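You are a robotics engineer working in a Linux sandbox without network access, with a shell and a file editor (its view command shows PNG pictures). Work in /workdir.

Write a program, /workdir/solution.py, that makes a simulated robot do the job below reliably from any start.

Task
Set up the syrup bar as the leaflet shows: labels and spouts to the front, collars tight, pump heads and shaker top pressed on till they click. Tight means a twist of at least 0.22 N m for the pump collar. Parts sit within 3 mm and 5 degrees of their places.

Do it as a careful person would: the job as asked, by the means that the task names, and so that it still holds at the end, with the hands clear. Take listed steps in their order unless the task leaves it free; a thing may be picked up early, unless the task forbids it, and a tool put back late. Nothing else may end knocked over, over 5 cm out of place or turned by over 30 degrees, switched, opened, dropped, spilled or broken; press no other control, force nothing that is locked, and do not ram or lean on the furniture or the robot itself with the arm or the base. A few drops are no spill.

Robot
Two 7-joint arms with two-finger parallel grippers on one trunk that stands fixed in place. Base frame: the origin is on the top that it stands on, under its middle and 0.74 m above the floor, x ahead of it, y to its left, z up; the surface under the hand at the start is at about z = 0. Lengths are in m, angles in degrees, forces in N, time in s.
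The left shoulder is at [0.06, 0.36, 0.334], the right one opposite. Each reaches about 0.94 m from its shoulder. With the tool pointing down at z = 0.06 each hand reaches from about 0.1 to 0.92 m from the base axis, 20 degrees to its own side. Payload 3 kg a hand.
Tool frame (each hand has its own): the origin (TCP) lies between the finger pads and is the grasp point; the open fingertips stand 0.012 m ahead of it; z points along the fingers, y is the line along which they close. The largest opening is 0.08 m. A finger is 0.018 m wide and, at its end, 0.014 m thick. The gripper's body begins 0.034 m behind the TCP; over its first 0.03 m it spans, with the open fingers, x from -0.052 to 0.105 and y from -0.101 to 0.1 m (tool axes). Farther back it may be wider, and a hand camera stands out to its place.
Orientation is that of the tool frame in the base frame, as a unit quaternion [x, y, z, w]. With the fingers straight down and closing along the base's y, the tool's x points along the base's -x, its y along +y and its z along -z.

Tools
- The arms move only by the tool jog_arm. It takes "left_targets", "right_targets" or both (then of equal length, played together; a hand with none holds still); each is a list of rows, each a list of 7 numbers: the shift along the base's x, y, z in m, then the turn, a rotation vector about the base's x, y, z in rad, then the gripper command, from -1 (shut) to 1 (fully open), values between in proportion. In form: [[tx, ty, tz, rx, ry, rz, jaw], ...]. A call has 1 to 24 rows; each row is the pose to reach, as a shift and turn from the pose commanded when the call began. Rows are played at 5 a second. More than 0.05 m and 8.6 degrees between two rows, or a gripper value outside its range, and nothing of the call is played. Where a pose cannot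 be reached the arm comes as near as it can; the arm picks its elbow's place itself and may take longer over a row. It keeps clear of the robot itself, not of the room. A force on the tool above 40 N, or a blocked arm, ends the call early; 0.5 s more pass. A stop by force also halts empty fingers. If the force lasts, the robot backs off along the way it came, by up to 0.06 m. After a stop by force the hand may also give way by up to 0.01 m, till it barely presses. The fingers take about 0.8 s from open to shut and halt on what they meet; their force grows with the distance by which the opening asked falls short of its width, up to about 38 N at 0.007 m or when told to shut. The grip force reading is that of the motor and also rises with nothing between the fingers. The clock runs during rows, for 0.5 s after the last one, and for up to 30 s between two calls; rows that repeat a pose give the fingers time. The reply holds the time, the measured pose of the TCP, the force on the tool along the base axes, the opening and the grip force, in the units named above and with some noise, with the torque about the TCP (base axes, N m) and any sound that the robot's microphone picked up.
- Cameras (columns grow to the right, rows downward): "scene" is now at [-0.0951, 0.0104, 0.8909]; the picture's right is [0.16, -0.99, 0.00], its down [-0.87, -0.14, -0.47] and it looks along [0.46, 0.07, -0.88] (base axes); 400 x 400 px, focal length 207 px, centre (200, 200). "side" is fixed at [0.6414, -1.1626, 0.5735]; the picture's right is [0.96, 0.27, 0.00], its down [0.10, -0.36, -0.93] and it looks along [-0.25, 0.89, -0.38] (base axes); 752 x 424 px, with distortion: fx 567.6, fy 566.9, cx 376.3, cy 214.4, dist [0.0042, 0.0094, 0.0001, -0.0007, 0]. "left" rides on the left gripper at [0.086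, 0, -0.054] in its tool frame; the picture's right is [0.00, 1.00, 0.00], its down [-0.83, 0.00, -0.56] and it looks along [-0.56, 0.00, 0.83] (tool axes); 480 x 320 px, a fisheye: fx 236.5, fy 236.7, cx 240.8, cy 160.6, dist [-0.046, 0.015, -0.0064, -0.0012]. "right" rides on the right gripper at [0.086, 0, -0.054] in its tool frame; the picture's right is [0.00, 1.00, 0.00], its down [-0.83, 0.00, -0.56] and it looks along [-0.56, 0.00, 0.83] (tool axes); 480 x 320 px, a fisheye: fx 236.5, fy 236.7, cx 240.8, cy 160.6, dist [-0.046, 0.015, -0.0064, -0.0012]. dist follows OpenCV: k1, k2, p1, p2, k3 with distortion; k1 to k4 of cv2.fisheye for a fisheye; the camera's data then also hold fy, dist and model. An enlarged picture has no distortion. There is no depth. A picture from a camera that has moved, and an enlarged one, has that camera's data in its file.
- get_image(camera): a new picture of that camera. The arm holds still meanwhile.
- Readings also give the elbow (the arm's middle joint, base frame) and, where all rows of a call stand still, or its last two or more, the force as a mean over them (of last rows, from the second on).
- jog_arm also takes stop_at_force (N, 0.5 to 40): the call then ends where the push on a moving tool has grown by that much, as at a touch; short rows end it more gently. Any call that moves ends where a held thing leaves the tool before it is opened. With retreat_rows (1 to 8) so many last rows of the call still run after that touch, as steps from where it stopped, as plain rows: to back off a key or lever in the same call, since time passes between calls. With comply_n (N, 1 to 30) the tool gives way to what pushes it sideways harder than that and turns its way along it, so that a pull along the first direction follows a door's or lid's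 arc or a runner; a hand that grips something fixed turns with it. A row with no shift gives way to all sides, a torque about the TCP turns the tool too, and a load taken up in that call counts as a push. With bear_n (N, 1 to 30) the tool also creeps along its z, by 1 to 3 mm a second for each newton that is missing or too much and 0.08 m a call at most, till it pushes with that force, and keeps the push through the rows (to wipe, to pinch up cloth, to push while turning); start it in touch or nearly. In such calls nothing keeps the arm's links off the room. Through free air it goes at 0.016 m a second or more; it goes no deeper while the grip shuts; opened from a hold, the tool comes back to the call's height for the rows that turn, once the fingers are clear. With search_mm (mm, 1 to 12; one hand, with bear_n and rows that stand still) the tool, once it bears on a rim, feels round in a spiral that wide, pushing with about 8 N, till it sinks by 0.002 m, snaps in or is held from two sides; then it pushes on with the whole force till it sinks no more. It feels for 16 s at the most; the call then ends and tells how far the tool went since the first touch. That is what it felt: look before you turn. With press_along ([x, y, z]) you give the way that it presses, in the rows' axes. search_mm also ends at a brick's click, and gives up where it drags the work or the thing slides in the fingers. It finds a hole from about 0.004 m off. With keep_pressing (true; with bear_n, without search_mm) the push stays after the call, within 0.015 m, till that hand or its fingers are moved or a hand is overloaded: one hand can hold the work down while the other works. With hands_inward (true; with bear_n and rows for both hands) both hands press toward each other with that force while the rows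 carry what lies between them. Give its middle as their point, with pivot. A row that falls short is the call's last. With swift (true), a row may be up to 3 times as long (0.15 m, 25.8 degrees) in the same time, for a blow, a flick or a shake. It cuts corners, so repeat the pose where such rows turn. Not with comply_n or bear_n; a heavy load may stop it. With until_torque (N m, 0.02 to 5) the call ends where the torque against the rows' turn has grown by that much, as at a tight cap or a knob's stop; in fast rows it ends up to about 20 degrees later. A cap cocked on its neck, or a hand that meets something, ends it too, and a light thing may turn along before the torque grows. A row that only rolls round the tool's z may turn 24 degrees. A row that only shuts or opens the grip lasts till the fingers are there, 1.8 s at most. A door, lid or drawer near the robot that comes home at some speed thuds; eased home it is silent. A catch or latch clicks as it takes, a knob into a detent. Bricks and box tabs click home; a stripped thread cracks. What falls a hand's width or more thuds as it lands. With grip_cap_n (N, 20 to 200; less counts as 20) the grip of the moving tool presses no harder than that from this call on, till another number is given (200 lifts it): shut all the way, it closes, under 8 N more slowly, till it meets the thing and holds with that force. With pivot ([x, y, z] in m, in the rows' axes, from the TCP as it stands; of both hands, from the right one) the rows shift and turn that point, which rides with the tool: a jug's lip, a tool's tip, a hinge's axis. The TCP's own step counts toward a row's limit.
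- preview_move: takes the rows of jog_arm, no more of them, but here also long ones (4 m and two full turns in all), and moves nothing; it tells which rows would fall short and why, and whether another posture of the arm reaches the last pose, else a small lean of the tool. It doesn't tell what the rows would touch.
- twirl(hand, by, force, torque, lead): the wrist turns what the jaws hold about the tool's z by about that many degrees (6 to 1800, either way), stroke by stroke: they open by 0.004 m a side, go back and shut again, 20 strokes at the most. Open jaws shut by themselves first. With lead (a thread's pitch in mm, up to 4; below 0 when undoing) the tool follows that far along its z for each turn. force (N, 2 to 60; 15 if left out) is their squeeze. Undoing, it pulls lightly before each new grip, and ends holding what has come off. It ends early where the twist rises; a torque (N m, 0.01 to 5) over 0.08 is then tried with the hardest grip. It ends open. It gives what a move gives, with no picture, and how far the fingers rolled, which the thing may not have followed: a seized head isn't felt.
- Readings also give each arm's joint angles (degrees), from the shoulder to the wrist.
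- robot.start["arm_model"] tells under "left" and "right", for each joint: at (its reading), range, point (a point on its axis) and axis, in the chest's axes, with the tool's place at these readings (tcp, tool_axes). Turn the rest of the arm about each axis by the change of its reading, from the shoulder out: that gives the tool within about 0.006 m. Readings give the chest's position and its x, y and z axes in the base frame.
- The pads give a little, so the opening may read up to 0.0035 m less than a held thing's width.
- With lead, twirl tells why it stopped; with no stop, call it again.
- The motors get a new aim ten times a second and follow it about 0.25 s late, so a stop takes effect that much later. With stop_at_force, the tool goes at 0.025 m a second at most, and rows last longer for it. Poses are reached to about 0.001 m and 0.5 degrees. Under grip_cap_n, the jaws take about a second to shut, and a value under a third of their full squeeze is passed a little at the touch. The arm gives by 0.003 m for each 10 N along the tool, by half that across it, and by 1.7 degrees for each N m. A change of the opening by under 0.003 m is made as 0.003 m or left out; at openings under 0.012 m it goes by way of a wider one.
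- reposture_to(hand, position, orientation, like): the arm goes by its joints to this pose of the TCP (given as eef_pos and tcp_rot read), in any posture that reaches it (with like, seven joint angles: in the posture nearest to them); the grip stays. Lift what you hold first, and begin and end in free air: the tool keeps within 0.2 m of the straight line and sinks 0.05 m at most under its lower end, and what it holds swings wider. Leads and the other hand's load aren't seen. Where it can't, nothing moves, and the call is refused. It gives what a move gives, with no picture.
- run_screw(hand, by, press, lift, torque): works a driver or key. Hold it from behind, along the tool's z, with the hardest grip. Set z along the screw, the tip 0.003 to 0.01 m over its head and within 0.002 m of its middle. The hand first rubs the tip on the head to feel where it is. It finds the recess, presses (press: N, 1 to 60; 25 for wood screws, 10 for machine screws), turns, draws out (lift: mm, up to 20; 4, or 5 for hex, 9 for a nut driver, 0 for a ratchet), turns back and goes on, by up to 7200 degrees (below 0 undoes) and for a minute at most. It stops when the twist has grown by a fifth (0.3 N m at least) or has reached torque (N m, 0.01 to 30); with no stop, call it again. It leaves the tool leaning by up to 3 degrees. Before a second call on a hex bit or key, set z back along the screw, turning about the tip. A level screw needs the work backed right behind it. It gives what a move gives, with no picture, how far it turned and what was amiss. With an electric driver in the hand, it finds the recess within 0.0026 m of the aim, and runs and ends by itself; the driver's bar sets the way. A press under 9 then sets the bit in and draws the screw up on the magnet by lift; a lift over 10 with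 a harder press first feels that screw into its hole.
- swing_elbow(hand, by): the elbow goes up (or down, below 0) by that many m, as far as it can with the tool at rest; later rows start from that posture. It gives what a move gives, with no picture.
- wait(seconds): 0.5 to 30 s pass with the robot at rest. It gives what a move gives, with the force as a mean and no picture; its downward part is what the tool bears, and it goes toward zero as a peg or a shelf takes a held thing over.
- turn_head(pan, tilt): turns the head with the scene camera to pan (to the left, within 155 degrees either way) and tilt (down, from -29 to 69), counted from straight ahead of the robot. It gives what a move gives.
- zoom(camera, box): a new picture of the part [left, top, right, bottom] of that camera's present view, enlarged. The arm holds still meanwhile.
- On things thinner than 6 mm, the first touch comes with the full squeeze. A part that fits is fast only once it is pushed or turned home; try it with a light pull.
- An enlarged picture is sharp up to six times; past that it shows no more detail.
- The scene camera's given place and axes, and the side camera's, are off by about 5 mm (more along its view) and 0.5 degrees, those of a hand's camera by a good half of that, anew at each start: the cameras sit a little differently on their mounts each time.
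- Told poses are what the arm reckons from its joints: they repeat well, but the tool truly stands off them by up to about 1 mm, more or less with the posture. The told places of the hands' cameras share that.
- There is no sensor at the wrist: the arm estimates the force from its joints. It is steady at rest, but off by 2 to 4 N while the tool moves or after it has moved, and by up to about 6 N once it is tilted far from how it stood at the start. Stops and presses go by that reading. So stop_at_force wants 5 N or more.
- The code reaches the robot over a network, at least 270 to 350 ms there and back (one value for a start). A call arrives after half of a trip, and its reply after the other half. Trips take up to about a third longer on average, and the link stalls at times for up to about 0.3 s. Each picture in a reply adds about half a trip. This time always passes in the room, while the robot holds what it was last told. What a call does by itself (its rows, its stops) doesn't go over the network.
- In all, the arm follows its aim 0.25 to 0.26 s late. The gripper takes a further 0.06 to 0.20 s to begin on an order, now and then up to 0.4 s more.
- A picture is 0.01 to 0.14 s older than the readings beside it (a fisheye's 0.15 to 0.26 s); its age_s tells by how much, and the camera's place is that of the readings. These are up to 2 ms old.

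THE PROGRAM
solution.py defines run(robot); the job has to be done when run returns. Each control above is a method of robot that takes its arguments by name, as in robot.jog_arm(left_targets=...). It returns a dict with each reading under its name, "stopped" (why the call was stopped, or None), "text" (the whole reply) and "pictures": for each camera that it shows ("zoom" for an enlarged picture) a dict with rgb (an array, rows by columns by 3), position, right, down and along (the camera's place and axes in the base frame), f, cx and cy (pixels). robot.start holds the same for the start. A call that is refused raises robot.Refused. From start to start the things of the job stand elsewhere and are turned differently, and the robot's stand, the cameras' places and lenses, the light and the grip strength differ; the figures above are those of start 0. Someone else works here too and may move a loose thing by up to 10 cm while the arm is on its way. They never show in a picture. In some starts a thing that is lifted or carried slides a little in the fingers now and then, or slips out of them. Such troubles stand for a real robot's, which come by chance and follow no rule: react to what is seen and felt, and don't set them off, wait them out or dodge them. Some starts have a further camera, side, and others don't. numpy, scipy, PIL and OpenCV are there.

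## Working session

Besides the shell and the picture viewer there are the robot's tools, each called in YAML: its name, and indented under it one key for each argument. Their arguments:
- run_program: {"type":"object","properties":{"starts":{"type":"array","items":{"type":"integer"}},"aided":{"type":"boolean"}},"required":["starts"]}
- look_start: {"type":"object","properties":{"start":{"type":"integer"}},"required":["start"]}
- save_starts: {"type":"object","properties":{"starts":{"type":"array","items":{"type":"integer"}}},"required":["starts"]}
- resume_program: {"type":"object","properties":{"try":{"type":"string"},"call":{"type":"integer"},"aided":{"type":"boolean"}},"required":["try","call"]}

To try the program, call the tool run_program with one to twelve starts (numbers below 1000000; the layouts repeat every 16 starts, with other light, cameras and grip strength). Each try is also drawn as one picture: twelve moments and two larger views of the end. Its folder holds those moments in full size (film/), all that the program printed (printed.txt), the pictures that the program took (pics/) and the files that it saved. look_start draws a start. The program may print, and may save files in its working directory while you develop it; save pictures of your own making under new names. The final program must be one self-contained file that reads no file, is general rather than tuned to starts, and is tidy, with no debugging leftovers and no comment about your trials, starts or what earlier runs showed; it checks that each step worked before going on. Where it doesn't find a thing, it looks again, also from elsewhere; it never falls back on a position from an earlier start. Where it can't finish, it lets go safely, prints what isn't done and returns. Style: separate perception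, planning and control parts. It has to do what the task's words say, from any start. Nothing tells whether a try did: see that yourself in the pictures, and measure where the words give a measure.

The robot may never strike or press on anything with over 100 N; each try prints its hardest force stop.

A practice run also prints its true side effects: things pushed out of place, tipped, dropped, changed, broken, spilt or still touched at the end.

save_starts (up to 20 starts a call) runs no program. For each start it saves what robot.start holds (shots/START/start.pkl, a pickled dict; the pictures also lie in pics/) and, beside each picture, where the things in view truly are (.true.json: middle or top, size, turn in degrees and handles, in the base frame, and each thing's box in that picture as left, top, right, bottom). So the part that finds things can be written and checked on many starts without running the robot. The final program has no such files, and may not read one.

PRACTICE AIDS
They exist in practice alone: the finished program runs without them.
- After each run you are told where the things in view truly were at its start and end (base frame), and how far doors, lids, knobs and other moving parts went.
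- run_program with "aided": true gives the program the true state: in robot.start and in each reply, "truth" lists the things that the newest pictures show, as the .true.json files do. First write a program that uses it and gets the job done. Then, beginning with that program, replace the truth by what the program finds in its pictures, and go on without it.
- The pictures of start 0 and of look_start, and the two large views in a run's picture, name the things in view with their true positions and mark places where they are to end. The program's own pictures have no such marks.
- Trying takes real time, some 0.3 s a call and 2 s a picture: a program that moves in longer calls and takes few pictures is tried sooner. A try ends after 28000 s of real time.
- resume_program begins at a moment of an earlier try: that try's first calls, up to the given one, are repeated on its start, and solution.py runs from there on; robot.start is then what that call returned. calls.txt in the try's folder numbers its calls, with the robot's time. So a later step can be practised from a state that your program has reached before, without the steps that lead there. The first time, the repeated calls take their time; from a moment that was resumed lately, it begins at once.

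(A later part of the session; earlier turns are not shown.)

```bash
cd /workdir && cat dev/p6_job.py
```

```text
# ======================================================================================================
# Control, part 3: handling the parts
# ======================================================================================================

THREAD_TRAVEL, THREAD_DEGREES, COLLAR_TORQUE = 0.0065, 730, 0.4
PRESSES = (22, 33)


class Hands:
    """The skills. `retreats` holds for each hand the pose in free air that it goes back to when a step fails."""

    def __init__(self, body, room, planner, mover, scout):
        self.body, self.room, self.planner, self.mover, self.scout = body, room, planner, mover, scout
        self.loads, self.retreats = mover.loads, {}

    def straddle(self, load, picks):
        """Brings the open jaws round the thing. Returns the hand."""
        body, thing, hand, planned = self.body, load.thing, picks[0].hand, load.thing.pose
        if thing.shape is TROUGH:
            self.scout.look_at(thing, [hand])
        reach = self.mover.go(picks)
        body.grip(hand, load.hold.opening)

        def grasp():
            if load.hold.round:
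                return shifted(reach.path[1], thing.pose[:3, 3] - planned[:3, 3])
            return thing.pose @ inverse(planned) @ reach.path[1]

        self.scout.inspect(hand, thing)
        self.retreats[hand] = backed(grasp(), STANDOFF)
        self.planner.failed.append(reach)
        body.glide(hand, backed(grasp(), STANDOFF - 0.02))
        body.glide(hand, grasp(), stop_at_force=10)
        self.scout.inspect(hand, thing, 0.003, 2 * DEG)
        body.settle(hand, grasp(), 0.0006)
        if np.linalg.norm(body.tool(hand)[:3, 3] - grasp()[:3, 3]) > 0.003:
            raise Trouble(f"the hand does not get near enough to the {thing.shape.name}")
        self.planner.failed.pop()
        return hand

    def grasp(self, hand, load):
        thing = load.thing
        held = load.held if any(load.hold.skews) else inverse(self.body.tool(hand)) @ thing.pose
        if thing.shape is TROUGH and held[:3, 0] @ load.held[:3, 0] < 0:
            held = held @ upright(0, 0, 0, np.pi)
        self.body.grip(hand, 0.0)
        if not load.hold.fits(self.body.width(hand)):
            self.body.grip(hand, load.hold.opening)
            raise Trouble(f"the jaws did not close on the {thing.shape.name}")
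        jolted = thing.shape is TROUGH or load.hold is not HOLDS[thing.shape]
        self.loads[hand], thing.carrier = replace(load, held=held, source=thing.pose, jolted=jolted), None

    def pick(self, load, picks):
        """Takes the thing and lifts it. Returns the hand."""
        hand = self.straddle(load, picks)
        self.grasp(hand, load)
        self.retreats[hand] = raised(self.body.aims[hand], load.hold.lift)
        self.body.glide(hand, self.retreats[hand], 0.015)
        del self.retreats[hand]
        self.check_hold(hand)
        return hand

    def holds(self, hand):
        return bool(self.loads[hand]) and self.loads[hand].hold.fits(self.body.width(hand))

    def check_hold(self, hand):
        if not self.holds(hand):
            raise Trouble("the part slipped from the fingers")

    def seating(self, hand, target):
        """The tool pose that puts the held part at the target; a round one may keep its turn."""
        load = self.loads[hand]
        if load.hold.round:
            target = upright(*target[:3, 3], yaw_of(self.body.tool(hand) @ load.held))
        return target @ load.grip

    def carry(self, hand, targets, height):
        """Takes the held part to this height above one of the targets, and returns that one."""
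        reach = self.mover.go(self.planner.placings(hand, self.loads[hand], targets, height))
        self.retreats[hand] = reach.path[0]
        self.check_hold(hand)
        return reach.path[1] @ self.loads[hand].held

    def bring(self, hand, site):
        """Brings the held part to just above its site. Returns the tool pose that seats it."""
        self.carry(hand, site.targets, site.looks[0])
        if site.base.shape is not STAND:
            self.scout.look_past_load(hand, site.base.thing)
        for height, lower in zip(site.looks, site.looks[1:] + (site.entry + 0.003,)):
            self.scout.inspect_load(hand, site)
            seated = self.seating(hand, site.pose)
            self.body.glide(hand, raised(seated, height))
            self.retreats[hand] = raised(seated, site.looks[0])
            self.body.glide(hand, raised(seated, lower), stop_at_force=8)
        self.body.settle(hand, raised(seated, lower), 0.0004, 0.2 * DEG if site.shape is TROUGH else 0.6 * DEG)
        return seated

    def above(self, hand, T):
        return self.body.tool(hand)[2, 3] - T[2, 3]

    def push(self, hand, seated, force):
        self.body.push_down(hand, self.above(hand, seated), force)
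        self.check_hold(hand)

    def clicked(self):
        return self.body.heard("snap", "click")

    def lower(self, hand, seated, rest, caught):
        """Lowers the held part into a hole or onto a pin as far as a light push takes it."""
        self.body.sounds.clear()
        self.push(hand, seated, 7)
        if self.above(hand, seated) > rest + 0.0015:
            self.push(hand, seated, 11)
        if self.above(hand, seated) > caught and not self.clicked():
            self.body.feel_for_hole(hand)
        if self.above(hand, seated) > caught and not self.clicked():
            raise Trouble(f"the {self.loads[hand].thing.shape.name} does not go in")

    def press(self, hand, site, seated):
        """Presses the held part down on its site. Returns whether it clicked."""
        for force in PRESSES:
            if not self.clicked():
                self.push(hand, seated, force)
        if not self.clicked() and self.above(hand, seated) > site.rest / 2:
            raise Trouble(f"the {site.shape.name} does not go home")
        return self.clicked()

    def press_by_fingertips(self, site):
        """Presses once more on the part that sits at the site. Returns whether it clicked."""
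        body, lid = self.body, site.pose[:3, 3] + (site.shape.points[:, 2].max() + 0.012) * UP
        paths = [[tool_pose(lid + height * UP, heading) for height in (STANDOFF, 0.0)] for heading in SPINS]
        reach = self.mover.go(cheapest_first(reach for hand in HANDS for reach in self.planner.reaches(hand, paths, 0.0, self.room.pile(site.base.thing))))
        hand, self.retreats[reach.hand] = reach.hand, reach.path[0]
        body.grip(hand, 0.002)
        body.move(hand, raised(reach.path[1], site.entry + 0.003), stop_at_force=8)
        body.sounds.clear()
        for force in PRESSES:
            if not self.clicked():
                body.push_down(hand, self.above(hand, reach.path[1]), force)
        self.withdraw(hand)
        body.grip(hand, 0.06)
        return self.clicked()

    def screw(self, hand, site):
        """Turns the collar between the open jaws down its thread. Returns whether it became tight. One that jams long
        before the thread's end is turned back and started anew."""
        body, lowest, turned = self.body, site.pose[2, 3] + 0.0205, 0
        for _ in range(5):
            to_go = THREAD_TRAVEL * np.clip(1 - turned / THREAD_DEGREES, 0, 1)
            body.move(hand, raised(body.aims[hand], lowest + to_go + 0.0015 - body.tool(hand)[2, 3]), stop_at_force=8)
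            reply = body.twirl(hand, by=900, force=22, torque=COLLAR_TORQUE, lead=float(max(0.2, 400 * (to_go + 0.0015))))
            turned += abs(reply["fingers rolled"])
            if "torque asked for" in (reply["stopped"] or ""):
                if turned > 0.7 * THREAD_DEGREES:
                    return True
                body.twirl(hand, by=-float(turned + 90), force=30, torque=2 * COLLAR_TORQUE, lead=-1000 * THREAD_TRAVEL * 360 / THREAD_DEGREES)
                turned = 0
        return False

    def straighten(self, hand, site):
        """Turns the head between the open jaws on its pump till its spout points to the front."""
        head = site.thing
        for _ in range(3):
            self.scout.inspect(hand, head, 0.003, 15 * DEG)
            if abs(site.twist(head)) < 2.5 * DEG:
                return
            turned = head.pose @ upright(0, 0, 0, site.twist(head))
            self.body.grip(hand, 0.0)
            self.body.move(hand, turned @ inverse(head.pose) @ self.body.aims[hand])
            self.body.grip(hand, HOLDS[HEAD].opening)
            head.pose = turned

    def let_go(self, hand):
        load = self.loads[hand]
        T = self.body.tool(hand) @ load.held
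        self.body.grip(hand, load.hold.opening)
        self.loads[hand], self.retreats[hand] = None, backed(self.body.tool(hand), STANDOFF)
        load.thing.pose = upright(*T[:3, 3], yaw_of(T))

    def withdraw(self, hand):
        self.body.glide(hand, backed(self.body.aims[hand], STANDOFF))
        del self.retreats[hand]

    def put_by(self, hand, spots=()):
        """Sets the held part down at one of these spots, or else at any free one or where it came from."""
        load = self.loads[hand]
        thing, height = load.thing, load.hold.lift
        target = self.carry(hand, turned_poses(spots) or turned_poses(self.planner.free_spots(thing)[:3]) + [load.source], height)
        self.scout.inspect_load(hand)
        seated = self.seating(hand, upright(*target[:3, 3], yaw_of(target)))
        self.body.glide(hand, raised(seated, height))
        self.body.move(hand, raised(seated, 0.03 if thing.shape is PUMP else 0.012), stop_at_force=8)
        self.lower(hand, seated, 0.02, 0.02)
        self.let_go(hand)
        thing.put_by = True
        thing.pose[2, 3], thing.carrier = target[2, 3], self.room.all(RACK)[0] if thing.shape is PUMP else None
        self.withdraw(hand)

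    def recover(self):
        """After a failed step: notes what has fallen, and brings the hands back into free air."""
        for hand in HANDS:
            if self.loads[hand] and not self.holds(hand):
                load, self.loads[hand] = self.loads[hand], None
                thing = load.thing
                thing.pose = upright(*self.body.tool(hand)[:2, 3])
                if thing.shape is PUMP and apart(thing.pose, load.source) < 0.01:
                    thing.pose, thing.carrier = load.source, self.room.all(RACK)[0]
                else:
                    self.room.lose(thing)
            if self.loads[hand]:
                self.loads[hand].jolted = True
            if hand in self.retreats:
                self.body.move(hand, self.retreats.pop(hand))

    def give_up(self):
        """Sets down what is still held, on a free spot or else on what lies below, and parks the arms."""
        with suppress(Trouble):
            self.recover()
        for hand in filter(self.loads.get, HANDS):
            with suppress(Trouble):
                self.put_by(hand)
            with suppress(Trouble):
                if self.loads[hand]:
                    self.body.move(hand, raised(self.body.aims[hand], -self.body.tool(hand)[2, 3]), stop_at_force=7)
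                    self.let_go(hand)
                    self.withdraw(hand)
        with suppress(Trouble):
            self.mover.park_both()


# ======================================================================================================
# Control, part 4: the job
# ======================================================================================================

ATTEMPTS, EASY, ELBOW_ROOM = 10, 8.5, 0.16


class Job:
    def __init__(self, robot):
        self.body, self.room = Body(robot), Room()
        self.planner = Planner(self.body, self.room)
        self.mover = Mover(self.body, self.planner)
        self.scout = Scout(self.body, self.room, self.planner, self.mover)
        self.hands = Hands(self.body, self.room, self.planner, self.mover, self.scout)
        self.sites = []

    def loose(self, site):
        """The parts that could go to the site, the nearest first."""
        for shape in dict.fromkeys(thing.shape for thing in self.room.lost if thing.shape is not PUMP):
            if self.scout.lacking(shape):
                self.scout.find(shape)
        if all(thing.placed for thing in self.room.all(site.shape)):
            self.scout.find(RACK if site.shape is PUMP else site.shape)
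        return sorted((thing for thing in self.room.all(site.shape) if not thing.placed), key=lambda thing: apart(thing.pose, site.pose))

    def fetch(self, site):
        """Picks up a part for the site, by way of a free spot where no one grip serves well. Returns the hand."""
        holds = [HOLDS[site.shape]] + (MAKESHIFTS[TROUGH] if site.shape is TROUGH else [])
        for limit in (EASY, 1.5 * EASY, np.inf, np.inf):
            things = self.loose(site)
            if site.shape in FLASKS:
                self.scout.read_label(things[0])
            for thing in things:
                plan = self.planner.transfer(thing, holds, site.targets, site.looks[0], limit)
                if plan:
                    return self.hands.pick(*plan)
            fresh = [thing for thing in things if not thing.put_by and thing.shape is not PUMP]
            if not any(self.relay(thing, limit) for thing in fresh) and limit == np.inf and not self.make_way(things[0], site):
                self.relay(things[0], limit)
        raise Trouble(f"the {site.shape.name} is out of reach")

    def relay(self, thing, limit, shunned=()):
        """Takes the thing to a free spot, well away from the solids `shunned`. Returns whether there is a way to do so that
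        costs less than `limit`."""
        holds = [HOLDS[thing.shape]] + MAKESHIFTS.get(thing.shape, [])
        spots = [spot for spot in self.planner.free_spots(thing) if not shunned or distances(shunned, spot[:3, 3]).min() > ELBOW_ROOM]
        for spot in spots[:3] if self.planner.within_reach(thing, holds) else ():
            plan = self.planner.transfer(thing, holds, turned_poses([spot]), HOLDS[thing.shape].lift, limit + 1)
            if plan:
                self.hands.put_by(self.hands.pick(replace(plan[0], tries=0), plan[1]), [spot])
                return True
        return False

    def make_way(self, part, site):
        """Puts by the loose thing that is most in the way of taking the part to its site. Returns whether there was one."""
        wanted = moved(part.shape.bulk, part.pose) + moved(part.shape.bulk, site.pose)
        gaps = {thing: distances(wanted, thing.pose[:3, 3]).min() for thing in self.room.things
                if thing.shape in HOLDS and not thing.carrier and thing is not part}
        near = sorted((thing for thing in gaps if gaps[thing] < ELBOW_ROOM), key=lambda thing: gaps[thing] - thing.shape.points[:, 2].max())
        return any(self.relay(thing, np.inf, wanted) for thing in near)

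    def take(self, site):
        """Returns a hand that holds a part for the site."""
        for hand, load in self.hands.loads.items():
            if load and load.tries:
                return hand
            if load:
                self.hands.put_by(hand)
        return self.fetch(site)

    def mount(self, site):
        """Puts a part into the site and makes it fast."""
        hands, hand = self.hands, self.take(site)
        thing = hands.loads[hand].thing
        hands.loads[hand].tries -= 1
        seated = hands.bring(hand, site)
        hands.lower(hand, seated, site.rest, site.caught)
        site.fast = site.shape in (HEAD, TOP) and hands.press(hand, site, seated)
        hands.let_go(hand)
        thing.pose = upright(*site.pose[:3, 3], yaw_of(thing.pose))
        if site.shape not in (COLLAR, HEAD, TOP):
            hands.withdraw(hand)
            self.check(hand, site, thing)
            site.take(thing)
            site.done = True
            return
        site.take(thing)
        if site.shape is COLLAR:
            site.done = hands.screw(hand, site)
        elif site.shape is HEAD:
            hands.straighten(hand, site)
        hands.withdraw(hand)

    def review(self, site):
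        """Looks at a head or a top from above. Presses it again if it has not clicked, and turns a head right."""
        thing = site.thing
        site.fast = site.fast or self.hands.press_by_fingertips(site)
        for _ in range(3):
            self.scout.look_at(thing)
            site.done = site.fast and (site.shape is TOP or abs(site.twist(thing)) < 3.5 * DEG)
            if site.done or not site.fast:
                return
            plan = self.planner.transfer(thing, [HOLDS[HEAD]], site.targets, site.looks[0])
            if not plan:
                raise Trouble("the pump head is out of reach")
            hand = self.hands.straddle(*plan)
            self.hands.straighten(hand, site)
            self.hands.withdraw(hand)

    def check(self, hand, site, thing):
        """Looks whether a part that has been set in stands right; if not, it stays a loose part."""
        try:
            self.scout.inspect(hand, thing, 0.008)
        except Missing:
            self.scout.look_at(thing)
        if thing.shape in FLASKS:
            self.scout.read_label(thing, by_sight=True)
        turned = thing.shape in FLASKS and abs(site.twist(thing)) > 4.5 * DEG
        if turned or apart(thing.pose, site.pose) > 0.004:
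            raise Trouble(f"the {thing.shape.name} does not stand right")

    def miss(self, thing, site):
        """Takes a thing that was not seen for moved, along with its pile. What is on the stand gets a second look
        first, and then a part just set on is taken to have fallen off."""
        if thing.bottom.shape is STAND and self.scout.misses(thing.shape, thing.pose) < 2:
            return
        if thing is site.thing and not site.fast:
            site.vacate()
        for hand in filter(self.hands.loads.get, HANDS):
            self.hands.put_by(hand)
        self.room.lose(thing.bottom)

    def fill(self, site):
        """Tries till the site has its part, getting over what goes wrong on the way."""
        last = None
        for _ in range(ATTEMPTS):
            try:
                self.hands.recover()
                if isinstance(last, Missing):
                    self.miss(last.thing, site)
                if not site.thing:
                    self.mount(site)
                if site.shape in (HEAD, TOP):
                    self.review(site)
                return
            except Trouble as trouble:
                print(f"{site.name}: {trouble}")
                last = trouble
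        raise Trouble(f"the {site.name} could not be fitted")

    def explore(self):
        for _ in range(3):
            try:
                self.sites = leaflet_steps(self.scout.explore())
                return
            except Trouble as trouble:
                print(f"looking round: {trouble}")
        raise Trouble("the table could not be surveyed")


def run(robot):
    job = Job(robot)
    try:
        job.explore()
        for site in job.sites + [site for site in job.sites if site.shape is HEAD]:
            job.fill(site)
        job.mover.park_both()
    except Trouble as trouble:
        print(f"Stopped: {trouble}.")
        job.hands.give_up()
    undone = [site.name for site in job.sites or leaflet_steps(None) if not site.done]
    print(f"Not done, or not confirmed: {', '.join(undone)}." if undone else "The syrup bar is set up.")
```

```bash
cd /workdir && cat dev/p5_scout.py dev/p4_move.py
```

```text
# ======================================================================================================
# Control, part 2: getting about, and looking for things
# ======================================================================================================

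INVENTORY = {STAND: 1, RACK: 1, **{flask: 1 for flask in FLASKS}, SHAKER: 1, TROUGH: 1, COLLAR: 4, HEAD: 4, TOP: 1}
SURE, DOUBTFUL, PRINTED = 0.75, 0.42, 0.22


class NoWay(Trouble):
    """The arm can't be brought to where it is wanted."""


class Missing(Trouble):
    def __init__(self, thing):
        super().__init__(f"the {thing.shape.name} is not where it was")
        self.thing = thing


class Mover:
    """Takes the hands about the room, with what they carry."""

    def __init__(self, body, planner):
        self.body, self.planner = body, planner
        self.loads = {hand: None for hand in HANDS}

    def space(self, hand):
        other = self.body.posture(OTHER[hand])
        if self.loads[hand]:
            return self.planner.carrying(hand, other, self.loads[hand])
        return self.planner.space(hand, other, opening=self.body.width(hand))

    def steer(self, hand, goal):
        """Takes the tool by rows along the line that a move of the joints to the goal would give it."""
        start = self.body.posture(hand)
        steps = np.linspace(0, 1, int(np.abs(goal - start).max() / (20 * DEG)) + 2)[:, None]
        poses = self.body.arms[hand].tool(start + steps * (goal - start))
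        return self.space(hand).allows(start, poses) and all(self.body.move(hand, T) for T in poses[1:])

    def travel(self, hand, goal):
        """Returns whether the tool got to where the posture has it."""
        for _ in range(4):
            way = [] if self.body.is_at(hand, goal) else self.space(hand).way(self.body.posture(hand), goal)
            if way is None:
                return False
            refused = next((q for q in way if not self.body.reposture(hand, q)), None)
            if refused is None:
                return True
            if not self.steer(hand, refused):
                return False
            if refused is way[-1]:
                return True
        return False

    def park(self, hand):
        if not any(self.travel(hand, posture) for posture in PARKS[hand]):
            raise Trouble(f"there is no way to park the {hand} arm")

    def park_both(self):
        for hand in sorted(HANDS, key=lambda hand: self.body.tool(hand)[2, 3]):
            self.park(hand)

    def go(self, reaches):
        """Goes to the start of the first of these reaches that there is a way to, and returns it."""
        for reach in reaches[:8]:
            hand = reach.hand
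            self.planner.failed.append(reach)
            if self.travel(OTHER[hand], reach.park) and self.travel(hand, reach.posture):
                if self.body.is_at(hand, reach.posture) or reach.space.allows(self.body.posture(hand), reach.path):
                    return self.planner.failed.pop()
        raise NoWay("there is no way to get there")


class Scout:
    """Finds the things, and keeps their poses in the room up to date."""

    def __init__(self, body, room, planner, mover):
        self.body, self.room, self.planner, self.mover = body, room, planner, mover
        self.cameras = Cameras(body, room)
        self.doubts, self.vacant = [], []
        self.ground = lattice(np.arange(0.04, 0.72, 0.03), np.arange(-0.8, 0.82, 0.03), [0.01])
        self.unseen = np.ones(len(self.ground), bool)
        extent = body.arms["left"].balls(np.array([body.posture("left"), PARKS["left"][0]]), ARM_BALLS)[..., 1] + ARM_BALLS[:, 4]
        room.area[1, 1] = extent.max() + 0.03

    def explore(self):
        """Learns the room and the cameras' mounts, and finds all parts. Returns the stand."""
        body, room = self.body, self.room
        room.unknown_height = 0.27
        self.mover.park_both()
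        stand = self.find_stand()
        room.unknown_height = 0.17
        for hand in HANDS:
            self.calibrate_hand(hand, stand)
        self.mover.park_both()
        picture = self.cameras.overview()
        picture.blockers = body.shadow("scene")
        seen = locate(STAND, stand.pose, picture, 0.025, 1 * DEG, UNCALIBRATED)
        self.cameras.mounts["scene"] = calibrate(STAND, [picture], [seen.pose], known=stand.pose)[1]
        room.things = [stand]
        self.find_furniture(picture)
        picture.blockers += room.blockers()
        self.take_stock(picture, room.area)
        self.search(INVENTORY)
        room.unknown_height = 0.0
        return stand

    def find_furniture(self, picture):
        self.room.area = table_edges(picture, table_colour(picture, np.array([[0.1, 0.5], [-0.45, 0.4]])))
        self.room.things.append(Thing(LEAFLET, spot_leaflet(picture, self.room.area).pose))

    def find_stand(self):
        for pan, tilt in ((0, 62), (15, 56), (-15, 56)):
            self.body.call("turn_head", pan=pan, tilt=tilt)
            picture, self.room.things = self.cameras.overview(), []
            self.find_furniture(picture)
            for score, T in spot(STAND, picture, self.room.area, 1, self.room.bulk(), UNCALIBRATED):
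                if score > DOUBTFUL:
                    return self.room.add(STAND, upright(*T[:2, 3], 0, yaw_of(T)))
        raise Trouble("the stand is not to be seen")

    def calibrate_hand(self, hand, stand):
        """Learns a hand camera's mount from two opposite views of the stand, between which only the wrist turns."""
        above, axis = stand.pose[:3, 3] + 0.2 * UP, yaw_of(stand.pose)
        paths = [[tool_pose(above, first + way * angle) for angle in (0, np.pi / 2, np.pi)]
                 for first in axis + np.radians([0, 180, 20, 160, 200, 340]) for way in (1, -1)]
        path = self.mover.go(self.planner.reaches(hand, paths)).path
        pictures, fits = [], []
        for turns in ([], path[1:]):
            for T in turns:
                self.body.glide(hand, T)
            pictures.append(self.cameras.closeup(hand, apply(self.body.tool(hand), [[-0.06, 0, 0.18]]), 0.125, [stand]))
            guesses = [stand.pose] if fits or hand != HANDS[0] else [stand.pose, stand.pose @ upright(0, 0, 0, np.pi)]
            fits.append(max((locate(STAND, T, pictures[-1], 0.024, 1.5 * DEG, UNCALIBRATED) for T in guesses), key=lambda fit: fit.support))
            stand.pose = upright(*fits[-1].pose[:2, 3], 0, yaw_of(fits[-1].pose))
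        stand.pose, self.cameras.mounts[hand] = calibrate(STAND, pictures, [fit.pose for fit in fits])

    def lacking(self, shape):
        return INVENTORY[shape] - len(self.room.all(shape))

    def misses(self, shape, T):
        """How often a close look has failed to show such a thing at this place."""
        return sum(shape is other and apart(T, place) < 0.01 for other, place in self.vacant)

    def is_ruled_out(self, shape, T, picture):
        """A sighting from afar does not count where a close look has shown that no such thing is there."""
        return picture.camera == "scene" and self.misses(shape, T) > 0

    def take_stock(self, picture, area):
        """Adds the things that are still lacking and that the picture shows in and about the area."""
        around = np.clip(area + [-0.06, 0.06], *self.room.area.T[..., None])
        for shape in filter(self.lacking, INVENTORY):
            for score, T in spot(shape, picture, around, self.lacking(shape), self.room.bulk())[:self.lacking(shape) + 1]:
                if not self.room.has_room_for(shape, T) or self.is_ruled_out(shape, T, picture):
                    continue
                if score > SURE and self.lacking(shape):
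                    self.room.add(shape, upright(*T[:2, 3], 0, yaw_of(T))).signs = label_signs(T, picture) if shape in FLASKS else {}
                    picture.blockers += moved(shape.opaque, T)
                elif score > DOUBTFUL and (picture.camera == "scene" or apart(T, upright(*area.mean(1))) > 0.07):
                    self.doubts.append((score, shape, T))
        inside = ((self.ground[:, :2] > area[:, 0]) & (self.ground[:, :2] < area[:, 1])).all(1)
        self.unseen &= ~(inside & picture.shows(picture.project(self.ground), 20) & ~hidden(self.ground, picture.eye, picture.blockers, -0.012))

    def lookout(self):
        """The next point worth a close look: a doubtful sighting, else the middle of the largest patch not yet seen."""
        self.doubts = sorted((doubt for doubt in self.doubts if self.lacking(doubt[1])), key=lambda doubt: doubt[0])
        if self.doubts:
            return self.doubts.pop()[2][:3, 3] + 0.02 * UP
        left = self.room.area[1, 1]
        bases = [cylinder(0.085, (0, 0.3), *arm.base[:2, 3]) for arm in self.body.arms.values()] + HEAD_POST[:1]
        points = self.ground[self.unseen & (np.abs(self.ground[:, 1] - left + 0.65) < 0.6) & (distances(self.room.bulk() + bases, self.ground).min(1) > 0.015)]
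        if not len(points):
            return None
        worth = np.exp(-(np.linalg.norm(points[:, :2] - (0.25, left - 0.65), axis=1) / 0.45) ** 2)
        return points[((np.linalg.norm(points[:, None] - points, axis=-1) < 0.09) @ worth).argmax()]

    def search(self, shapes, looks=18):
        """Looks about with the hand cameras till none of these shapes is lacking, or nothing is left to look at."""
        for _ in range(looks):
            point = self.lookout() if any(map(self.lacking, shapes)) else None
            if point is None:
                return
            self.unseen &= np.linalg.norm(self.ground - point, axis=1) > 0.035
            with suppress(NoWay):
                self.look_round(self.mover.go(self.planner.views(point, SPINS, 0.3)).hand, point)

    def find(self, shape):
        """Looks for a lacking thing: first round the place where it was lost, then all over the table."""
        room = self.room
        solids = shape.bulk + [solid for thing in room.lost for solid in moved(thing.shape.bulk, thing.pose)]
        room.unknown_height = max(solid.frame[2, 3] + solid.half[2] for solid in solids) + 0.01
        for thing in room.lost:
            self.doubts.append((1.0, thing.shape, thing.pose))
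            self.unseen |= np.linalg.norm(self.ground[:, :2] - thing.pose[:2, 3], axis=1) < 0.13
        try:
            self.search([shape], 2)
            for _ in range(2):
                if self.lacking(shape):
                    self.mover.park_both()
                    self.take_stock(self.cameras.overview(), room.area)
                    self.search([shape], 10)
                    self.unseen |= bool(self.lacking(shape))
        finally:
            room.unknown_height = 0.0
        if self.lacking(shape):
            raise Trouble(f"a {shape.name} is not to be found")

    def look_round(self, hand, point, reach=0.12):
        area = np.column_stack([point[:2] - reach, np.minimum(point[:2] + reach, self.room.area[:, 1])])
        self.take_stock(self.cameras.closeup(hand, point[None], reach + 0.02), area)

    def looks_of(self, thing):
        """The shape that a thing shows: a pump's collar counts as a part of it."""
        return COLLARED_PUMP if thing.shape is PUMP and len(self.room.pile(thing)) > 1 else thing.shape

    def measure(self, thing, picture, radius, swing):
        """Updates the thing's pose from the picture. One that was found again where it seemed missing may show less clearly."""
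        shape = self.looks_of(thing)
        fit = {TROUGH: locate_trough, HEAD: locate_head}.get(shape, partial(locate, shape))(thing.pose, picture, radius, swing)
        least = (0.28 if thing.shape is SHAKER else 0.4) * max(0.6, 0.8 ** self.misses(thing.shape, thing.pose))
        if fit.support < least or len(fit.sure) < 40:
            self.vacant.append((thing.shape, thing.pose))
            raise Missing(thing)
        measured = upright(*fit.pose[:2, 3], thing.pose[2, 3], yaw_of(fit.pose))
        self.room.move(thing, measured)
        if thing.shape in FLASKS:
            for quarter, sign in label_signs(measured, picture).items():
                thing.signs[quarter] = max(sign, thing.signs.get(quarter, 0))

    def inspect(self, hand, thing, radius=0.012, swing=6 * DEG):
        """Measures a thing in a close-up of its own."""
        poses = turned_poses([thing.pose]) if thing.shape is HEAD else [thing.pose]
        points = np.vstack([apply(T, thing.shape.points) for T in poses])
        self.measure(thing, self.cameras.closeup(hand, points, radius + 0.004, [thing]), radius, swing)

    def inspect_load(self, hand, site=None):
        """Measures how the hand holds its part, and in the same picture where the base of its site stands."""
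        tool, load = self.body.tool(hand), self.mover.loads[hand]
        thing = load.thing
        points, shown = apply(tool @ load.held, thing.shape.points), [thing]
        if site:
            base = site.base.thing
            there = apply(base.pose, base.shape.points)
            points = np.vstack([points, there[np.linalg.norm(there - site.pose[:3, 3], axis=1) < (0.06 if base.shape is PUMP else 0.16)]])
            shown += self.room.pile(base) if base.shape is PUMP else [base]
        picture = self.cameras.closeup(hand, points, 0.008, shown)
        fit = locate_in_hand(thing.shape, tool @ load.held, tool, picture, load.jolted)
        if fit.support < 0.25:
            raise Trouble(f"the {thing.shape.name} is not seen in the hand")
        thing.pose, load.held = fit.pose, inverse(tool) @ fit.pose
        if site:
            picture.blockers += moved(thing.shape.bulk + thing.shape.opaque, thing.pose)
            self.measure(base, picture, 0.005, 1 * DEG if base.shape is STAND else 4 * DEG)

    def look_past_load(self, hand, base):
        """Shifts the hand, where that is needed for its camera to see the base past the part that it holds."""
        tool, load = self.body.aims[hand], self.mover.loads[hand]
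        side, space, lens = tool[:3, 1], self.mover.space(hand), self.cameras.lenses[hand]
        riding = self.body.hand_shadow(hand) + moved(load.thing.shape.opaque, tool @ load.held)
        shifts = [0 * side, 0.018 * side, -0.018 * side] + [distance * np.cross(side, UP) for distance in (0.02, 0.04, 0.06)]
        counts = np.zeros(len(shifts))
        for k, shift in enumerate(shifts):
            if k == 0 or space.allows(self.body.posture(hand), [shifted(tool, shift / 2), shifted(tool, shift)]):
                lens.pose = shifted(tool, shift) @ CAMERA_ON_TOOL
                lens.blockers = moved(riding, pose(shift)) + self.room.blockers([load.thing] + self.room.pile(base))
                counts[k] = len(Outline(self.looks_of(base), base.pose, lens).points)
        choice = np.argmax(counts >= 0.75 * counts.max())
        if choice:
            self.body.glide(hand, shifted(tool, shifts[choice]))

    def look_at(self, thing, hands=HANDS):
        """Measures a thing from a view of its own: the trough from its side, where both its ends show."""
        headings = yaw_of(thing.pose) + np.radians([90, -90, 70, 110, -70, -110]) if thing.shape is TROUGH else SPINS
        point = apply(thing.pose, thing.shape.lid * UP)
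        self.inspect(self.mover.go(self.planner.views(point, headings, 0.24, hands, [thing])).hand, thing, 0.022)

    def read_label(self, flask, by_sight=False):
        """Looks at a flask till the face with its label is known, and makes that face its front. Unless the label has to
        be known `by_sight`, three blank faces tell where it is."""
        for _ in range(4):
            unseen = [quarter for quarter in range(4) if quarter not in flask.signs]
            printed = [quarter for quarter, sign in flask.signs.items() if sign > PRINTED]
            if printed or len(unseen) == 1 and not by_sight:
                front = max(printed, key=flask.signs.get) if printed else unseen[0]
                flask.pose = flask.pose @ upright(0, 0, 0, front * np.pi / 2)
                flask.signs = {(quarter - front) % 4: sign for quarter, sign in flask.signs.items()}
                return
            if not unseen:
                flask.signs = {}
                continue
            toward = [yaw_of(flask.pose) + (quarter + 1) * np.pi / 2 for quarter in unseen]
            point, views = flask.pose[:3, 3] + 0.06 * UP, []
            for wanted in (2, 1):
                headings = [h for h in yaw_of(flask.pose) + np.arange(8) * np.pi / 4 if (np.cos(h - np.array(toward)) > 0.5).sum() >= wanted]
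                views += [replace(view, cost=view.cost - 2 * wanted) for view in self.planner.views(point, headings, 0.25, HANDS, [flask], (10 * DEG, 0.0, 25 * DEG))]
            self.inspect(self.mover.go(cheapest_first(views)).hand, flask)
        raise Trouble(f"the label of the {flask.shape.name} is not to be seen")


# ======================================================================================================
# Control, part 1: moves and pictures
# ======================================================================================================

GIVE = 0.0006


class Refusal(Trouble):
    """The robot would not make a move, and stands as it stood."""


class Body:
    """The arms and grippers, with their latest readings, the poses and openings last asked of them, and what was heard."""

    def __init__(self, robot):
        self.robot, self.readings = robot, robot.start
        self.arms = {hand: Arm(hand, robot.start["arm_model"][hand]) for hand in HANDS}
        self.jaws = {hand: 0.08 for hand in HANDS}
        self.aims = {hand: self.tool(hand) for hand in HANDS}
        self.sounds = []

    def call(self, name, **arguments):
        try:
            reply = getattr(self.robot, name)(**arguments)
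        except self.robot.Refused as refusal:
            raise Refusal(f"{name} was refused: {refusal}") from None
        if "left_eef_pos" in reply:
            self.readings = reply
        self.sounds += [line for line in reply["text"].splitlines() if line.startswith("heard")]
        return reply

    def tool(self, hand):
        return pose(self.readings[hand + "_eef_pos"], Rotation.from_quat(self.readings[hand + "_tcp_rot"]).as_matrix())

    def posture(self, hand):
        return self.arms[hand].from_readings(self.readings[hand + "_joint angles"])

    def is_at(self, hand, posture):
        return (np.abs(self.posture(hand) - posture).max() < 15 * DEG
                and np.abs(self.tool(hand) - self.arms[hand].tool(posture)).max() < 0.02)

    def width(self, hand):
        return self.readings[hand + "_width"]

    def jog(self, hand, steps, **options):
        """Plays rows of shifts and turns, with the jaws as they were last told."""
        rows = [[*map(float, step), self.jaws[hand] / 0.04 - 1] for step in steps]
        reply = self.call("jog_arm", **{hand + "_targets": rows}, **options)
        aim, last = self.aims[hand], np.array(rows[-1])
        aim = pose(aim[:3, 3] + last[:3], Rotation.from_rotvec(last[3:6]).as_matrix() @ aim[:3, :3])
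        strayed = reply["stopped"] or "bear_n" in options or np.linalg.norm(aim[:3, 3] - self.tool(hand)[:3, 3]) > 0.003
        self.aims[hand] = self.tool(hand) if strayed else aim
        return reply

    def move(self, hand, T, stride=0.02, **options):
        """Goes straight to T in rows no longer than `stride`. Returns whether it got there unhindered."""
        aim = self.aims[hand]
        change = np.r_[T[:3, 3] - aim[:3, 3], rotation_between(aim, T)]
        count = min(24, int(max(np.linalg.norm(change[:3]) / stride, np.linalg.norm(change[3:]) / (7.7 * DEG))) + 1)
        reply = self.jog(hand, np.arange(1, count + 1)[:, None] / count * change, **options)
        return not reply["stopped"] and np.linalg.norm(T[:3, 3] - self.tool(hand)[:3, 3]) < 0.008

    def glide(self, hand, T, stride=0.02, **options):
        """Goes straight to T through what ought to be free air."""
        if not self.move(hand, T, stride, **options):
            raise Trouble("the hand did not get through")

    def settle(self, hand, T, tolerance=0.0004, angle=0.5 * DEG):
        """Corrects what is left between the tool and T. The joints stick a little, so it goes by halves."""
        for _ in range(5):
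            here = self.tool(hand)
            error = np.r_[T[:3, 3] - here[:3, 3], rotation_between(here, T)]
            if np.linalg.norm(error[:3] * [1, 1, 0.4]) < tolerance and np.linalg.norm(error[3:]) < angle:
                return
            self.jog(hand, [0.6 * error])

    def push_down(self, hand, travel, force):
        """Goes down slowly by `travel` and by what the arm then gives, or till it presses with the force."""
        self.move(hand, raised(self.aims[hand], -travel - 0.003 - GIVE * force), 0.002, stop_at_force=force)

    def feel_for_hole(self, hand, force=12):
        self.jog(hand, np.zeros((3, 6)), bear_n=force, search_mm=4, press_along=[0, 0, -1])

    def twirl(self, hand, **arguments):
        reply = self.call("twirl", hand=hand, **arguments)
        self.aims[hand], self.jaws[hand] = self.tool(hand), self.width(hand)
        return reply

    def heard(self, *sounds):
        return any(sound in line for line in self.sounds for sound in sounds)

    def grip(self, hand, opening):
        self.jaws[hand] = opening
        self.jog(hand, np.zeros((1, 6)))

    def reposture(self, hand, q):
        """Moves the joints straight to the posture. Returns whether the robot made that move."""
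        arm, T = self.arms[hand], self.arms[hand].tool(q)
        for _ in range(3):
            with suppress(Refusal):
                reply = self.call("reposture_to", hand=hand, position=T[:3, 3].tolist(), like=arm.to_readings(q).tolist(),
                                  orientation=Rotation.from_matrix(T[:3, :3]).as_quat().tolist())
                self.aims[hand] = self.tool(hand) if reply["stopped"] else T
                if reply["stopped"]:
                    raise Trouble(f"the arm stopped on its way: {reply['stopped']}")
                return True
        return False

    def hand_shadow(self, hand):
        """Solids that stand for a hand's palm and fingers in the view of its own camera."""
        solids, inner = [box(span(0, 0.02), span(0, 0.1), (-0.1, -0.034))], self.width(hand) / 2
        for side in (-1, 1):
            solids += [box(span(0, 0.0095), sorted((side * inner, side * (inner + 0.016))), (-0.009, 0.012)),
                       box(span(0, 0.0115), sorted((side * (inner + 0.002), side * (inner + 0.027))), (-0.04, -0.009))]
        return moved(solids, self.tool(hand))

    def shadow(self, camera):
        """Solids that stand for the parts of the robot that may be in a camera's view."""
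        arms = [solid for hand in HANDS for solid in arm_shadow(self.arms[hand], self.posture(hand), 5 if hand == camera else 8)]
        return HEAD_POST[:2] + arms + (self.hand_shadow(camera) if camera in HANDS else [])


class Cameras:
    """Takes pictures, with what is known of the cameras' mounts and of what stands in their view."""

    def __init__(self, body, room):
        self.body, self.room = body, room
        self.mounts = {camera: np.eye(4) for camera in (*HANDS, "scene")}
        self.lenses = {camera: Picture(body.readings["pictures"][camera], camera) for camera in self.mounts}

    def picture(self, data, camera, without=()):
        return Picture(data, camera, self.mounts[camera], self.body.shadow(camera) + self.room.blockers(without))

    def zoom(self, camera, low, high):
        return self.body.call("zoom", camera=camera, box=[int(v) for v in (*low, *high)])["pictures"]["zoom"]

    def overview(self):
        """The whole table in one picture, put together from enlarged tiles of the scene camera's view."""
        lens = self.lenses["scene"]
        side, middle = int(min(0.47 * lens.focal[0], lens.size[0] / 4)), lens.size // 2
        tiles = [[self.zoom("scene", middle + side * np.array([i, j]), middle + side * np.array([i + 1, j + 1]))
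                  for i in range(-2, 2)] for j in (-1, 0)]
        rgb = np.vstack([np.hstack([tile["rgb"] for tile in row]) for row in tiles])
        return self.picture({**tiles[0][0], "rgb": rgb}, "scene")

    def closeup(self, hand, points, margin, without=()):
        """An enlarged picture from a hand's camera that shows the points and a margin round them."""
        lens = self.lenses[hand]
        lens.pose = self.body.tool(hand) @ CAMERA_ON_TOOL @ self.mounts[hand]
        uv = lens.project(points)
        pixels = margin * lens.focal[0] / np.linalg.norm(points - lens.eye, axis=1, keepdims=True)
        low, high = (np.clip(corner, (70, 5), lens.size - (70, 5)) for corner in ((uv - pixels).min(0), (uv + pixels).max(0)))
        spare = np.maximum(60 - (high - low), 0) / 2
        return self.picture(self.zoom(hand, np.maximum(low - spare, 0), np.minimum(high + spare, lens.size)), hand, without)
```

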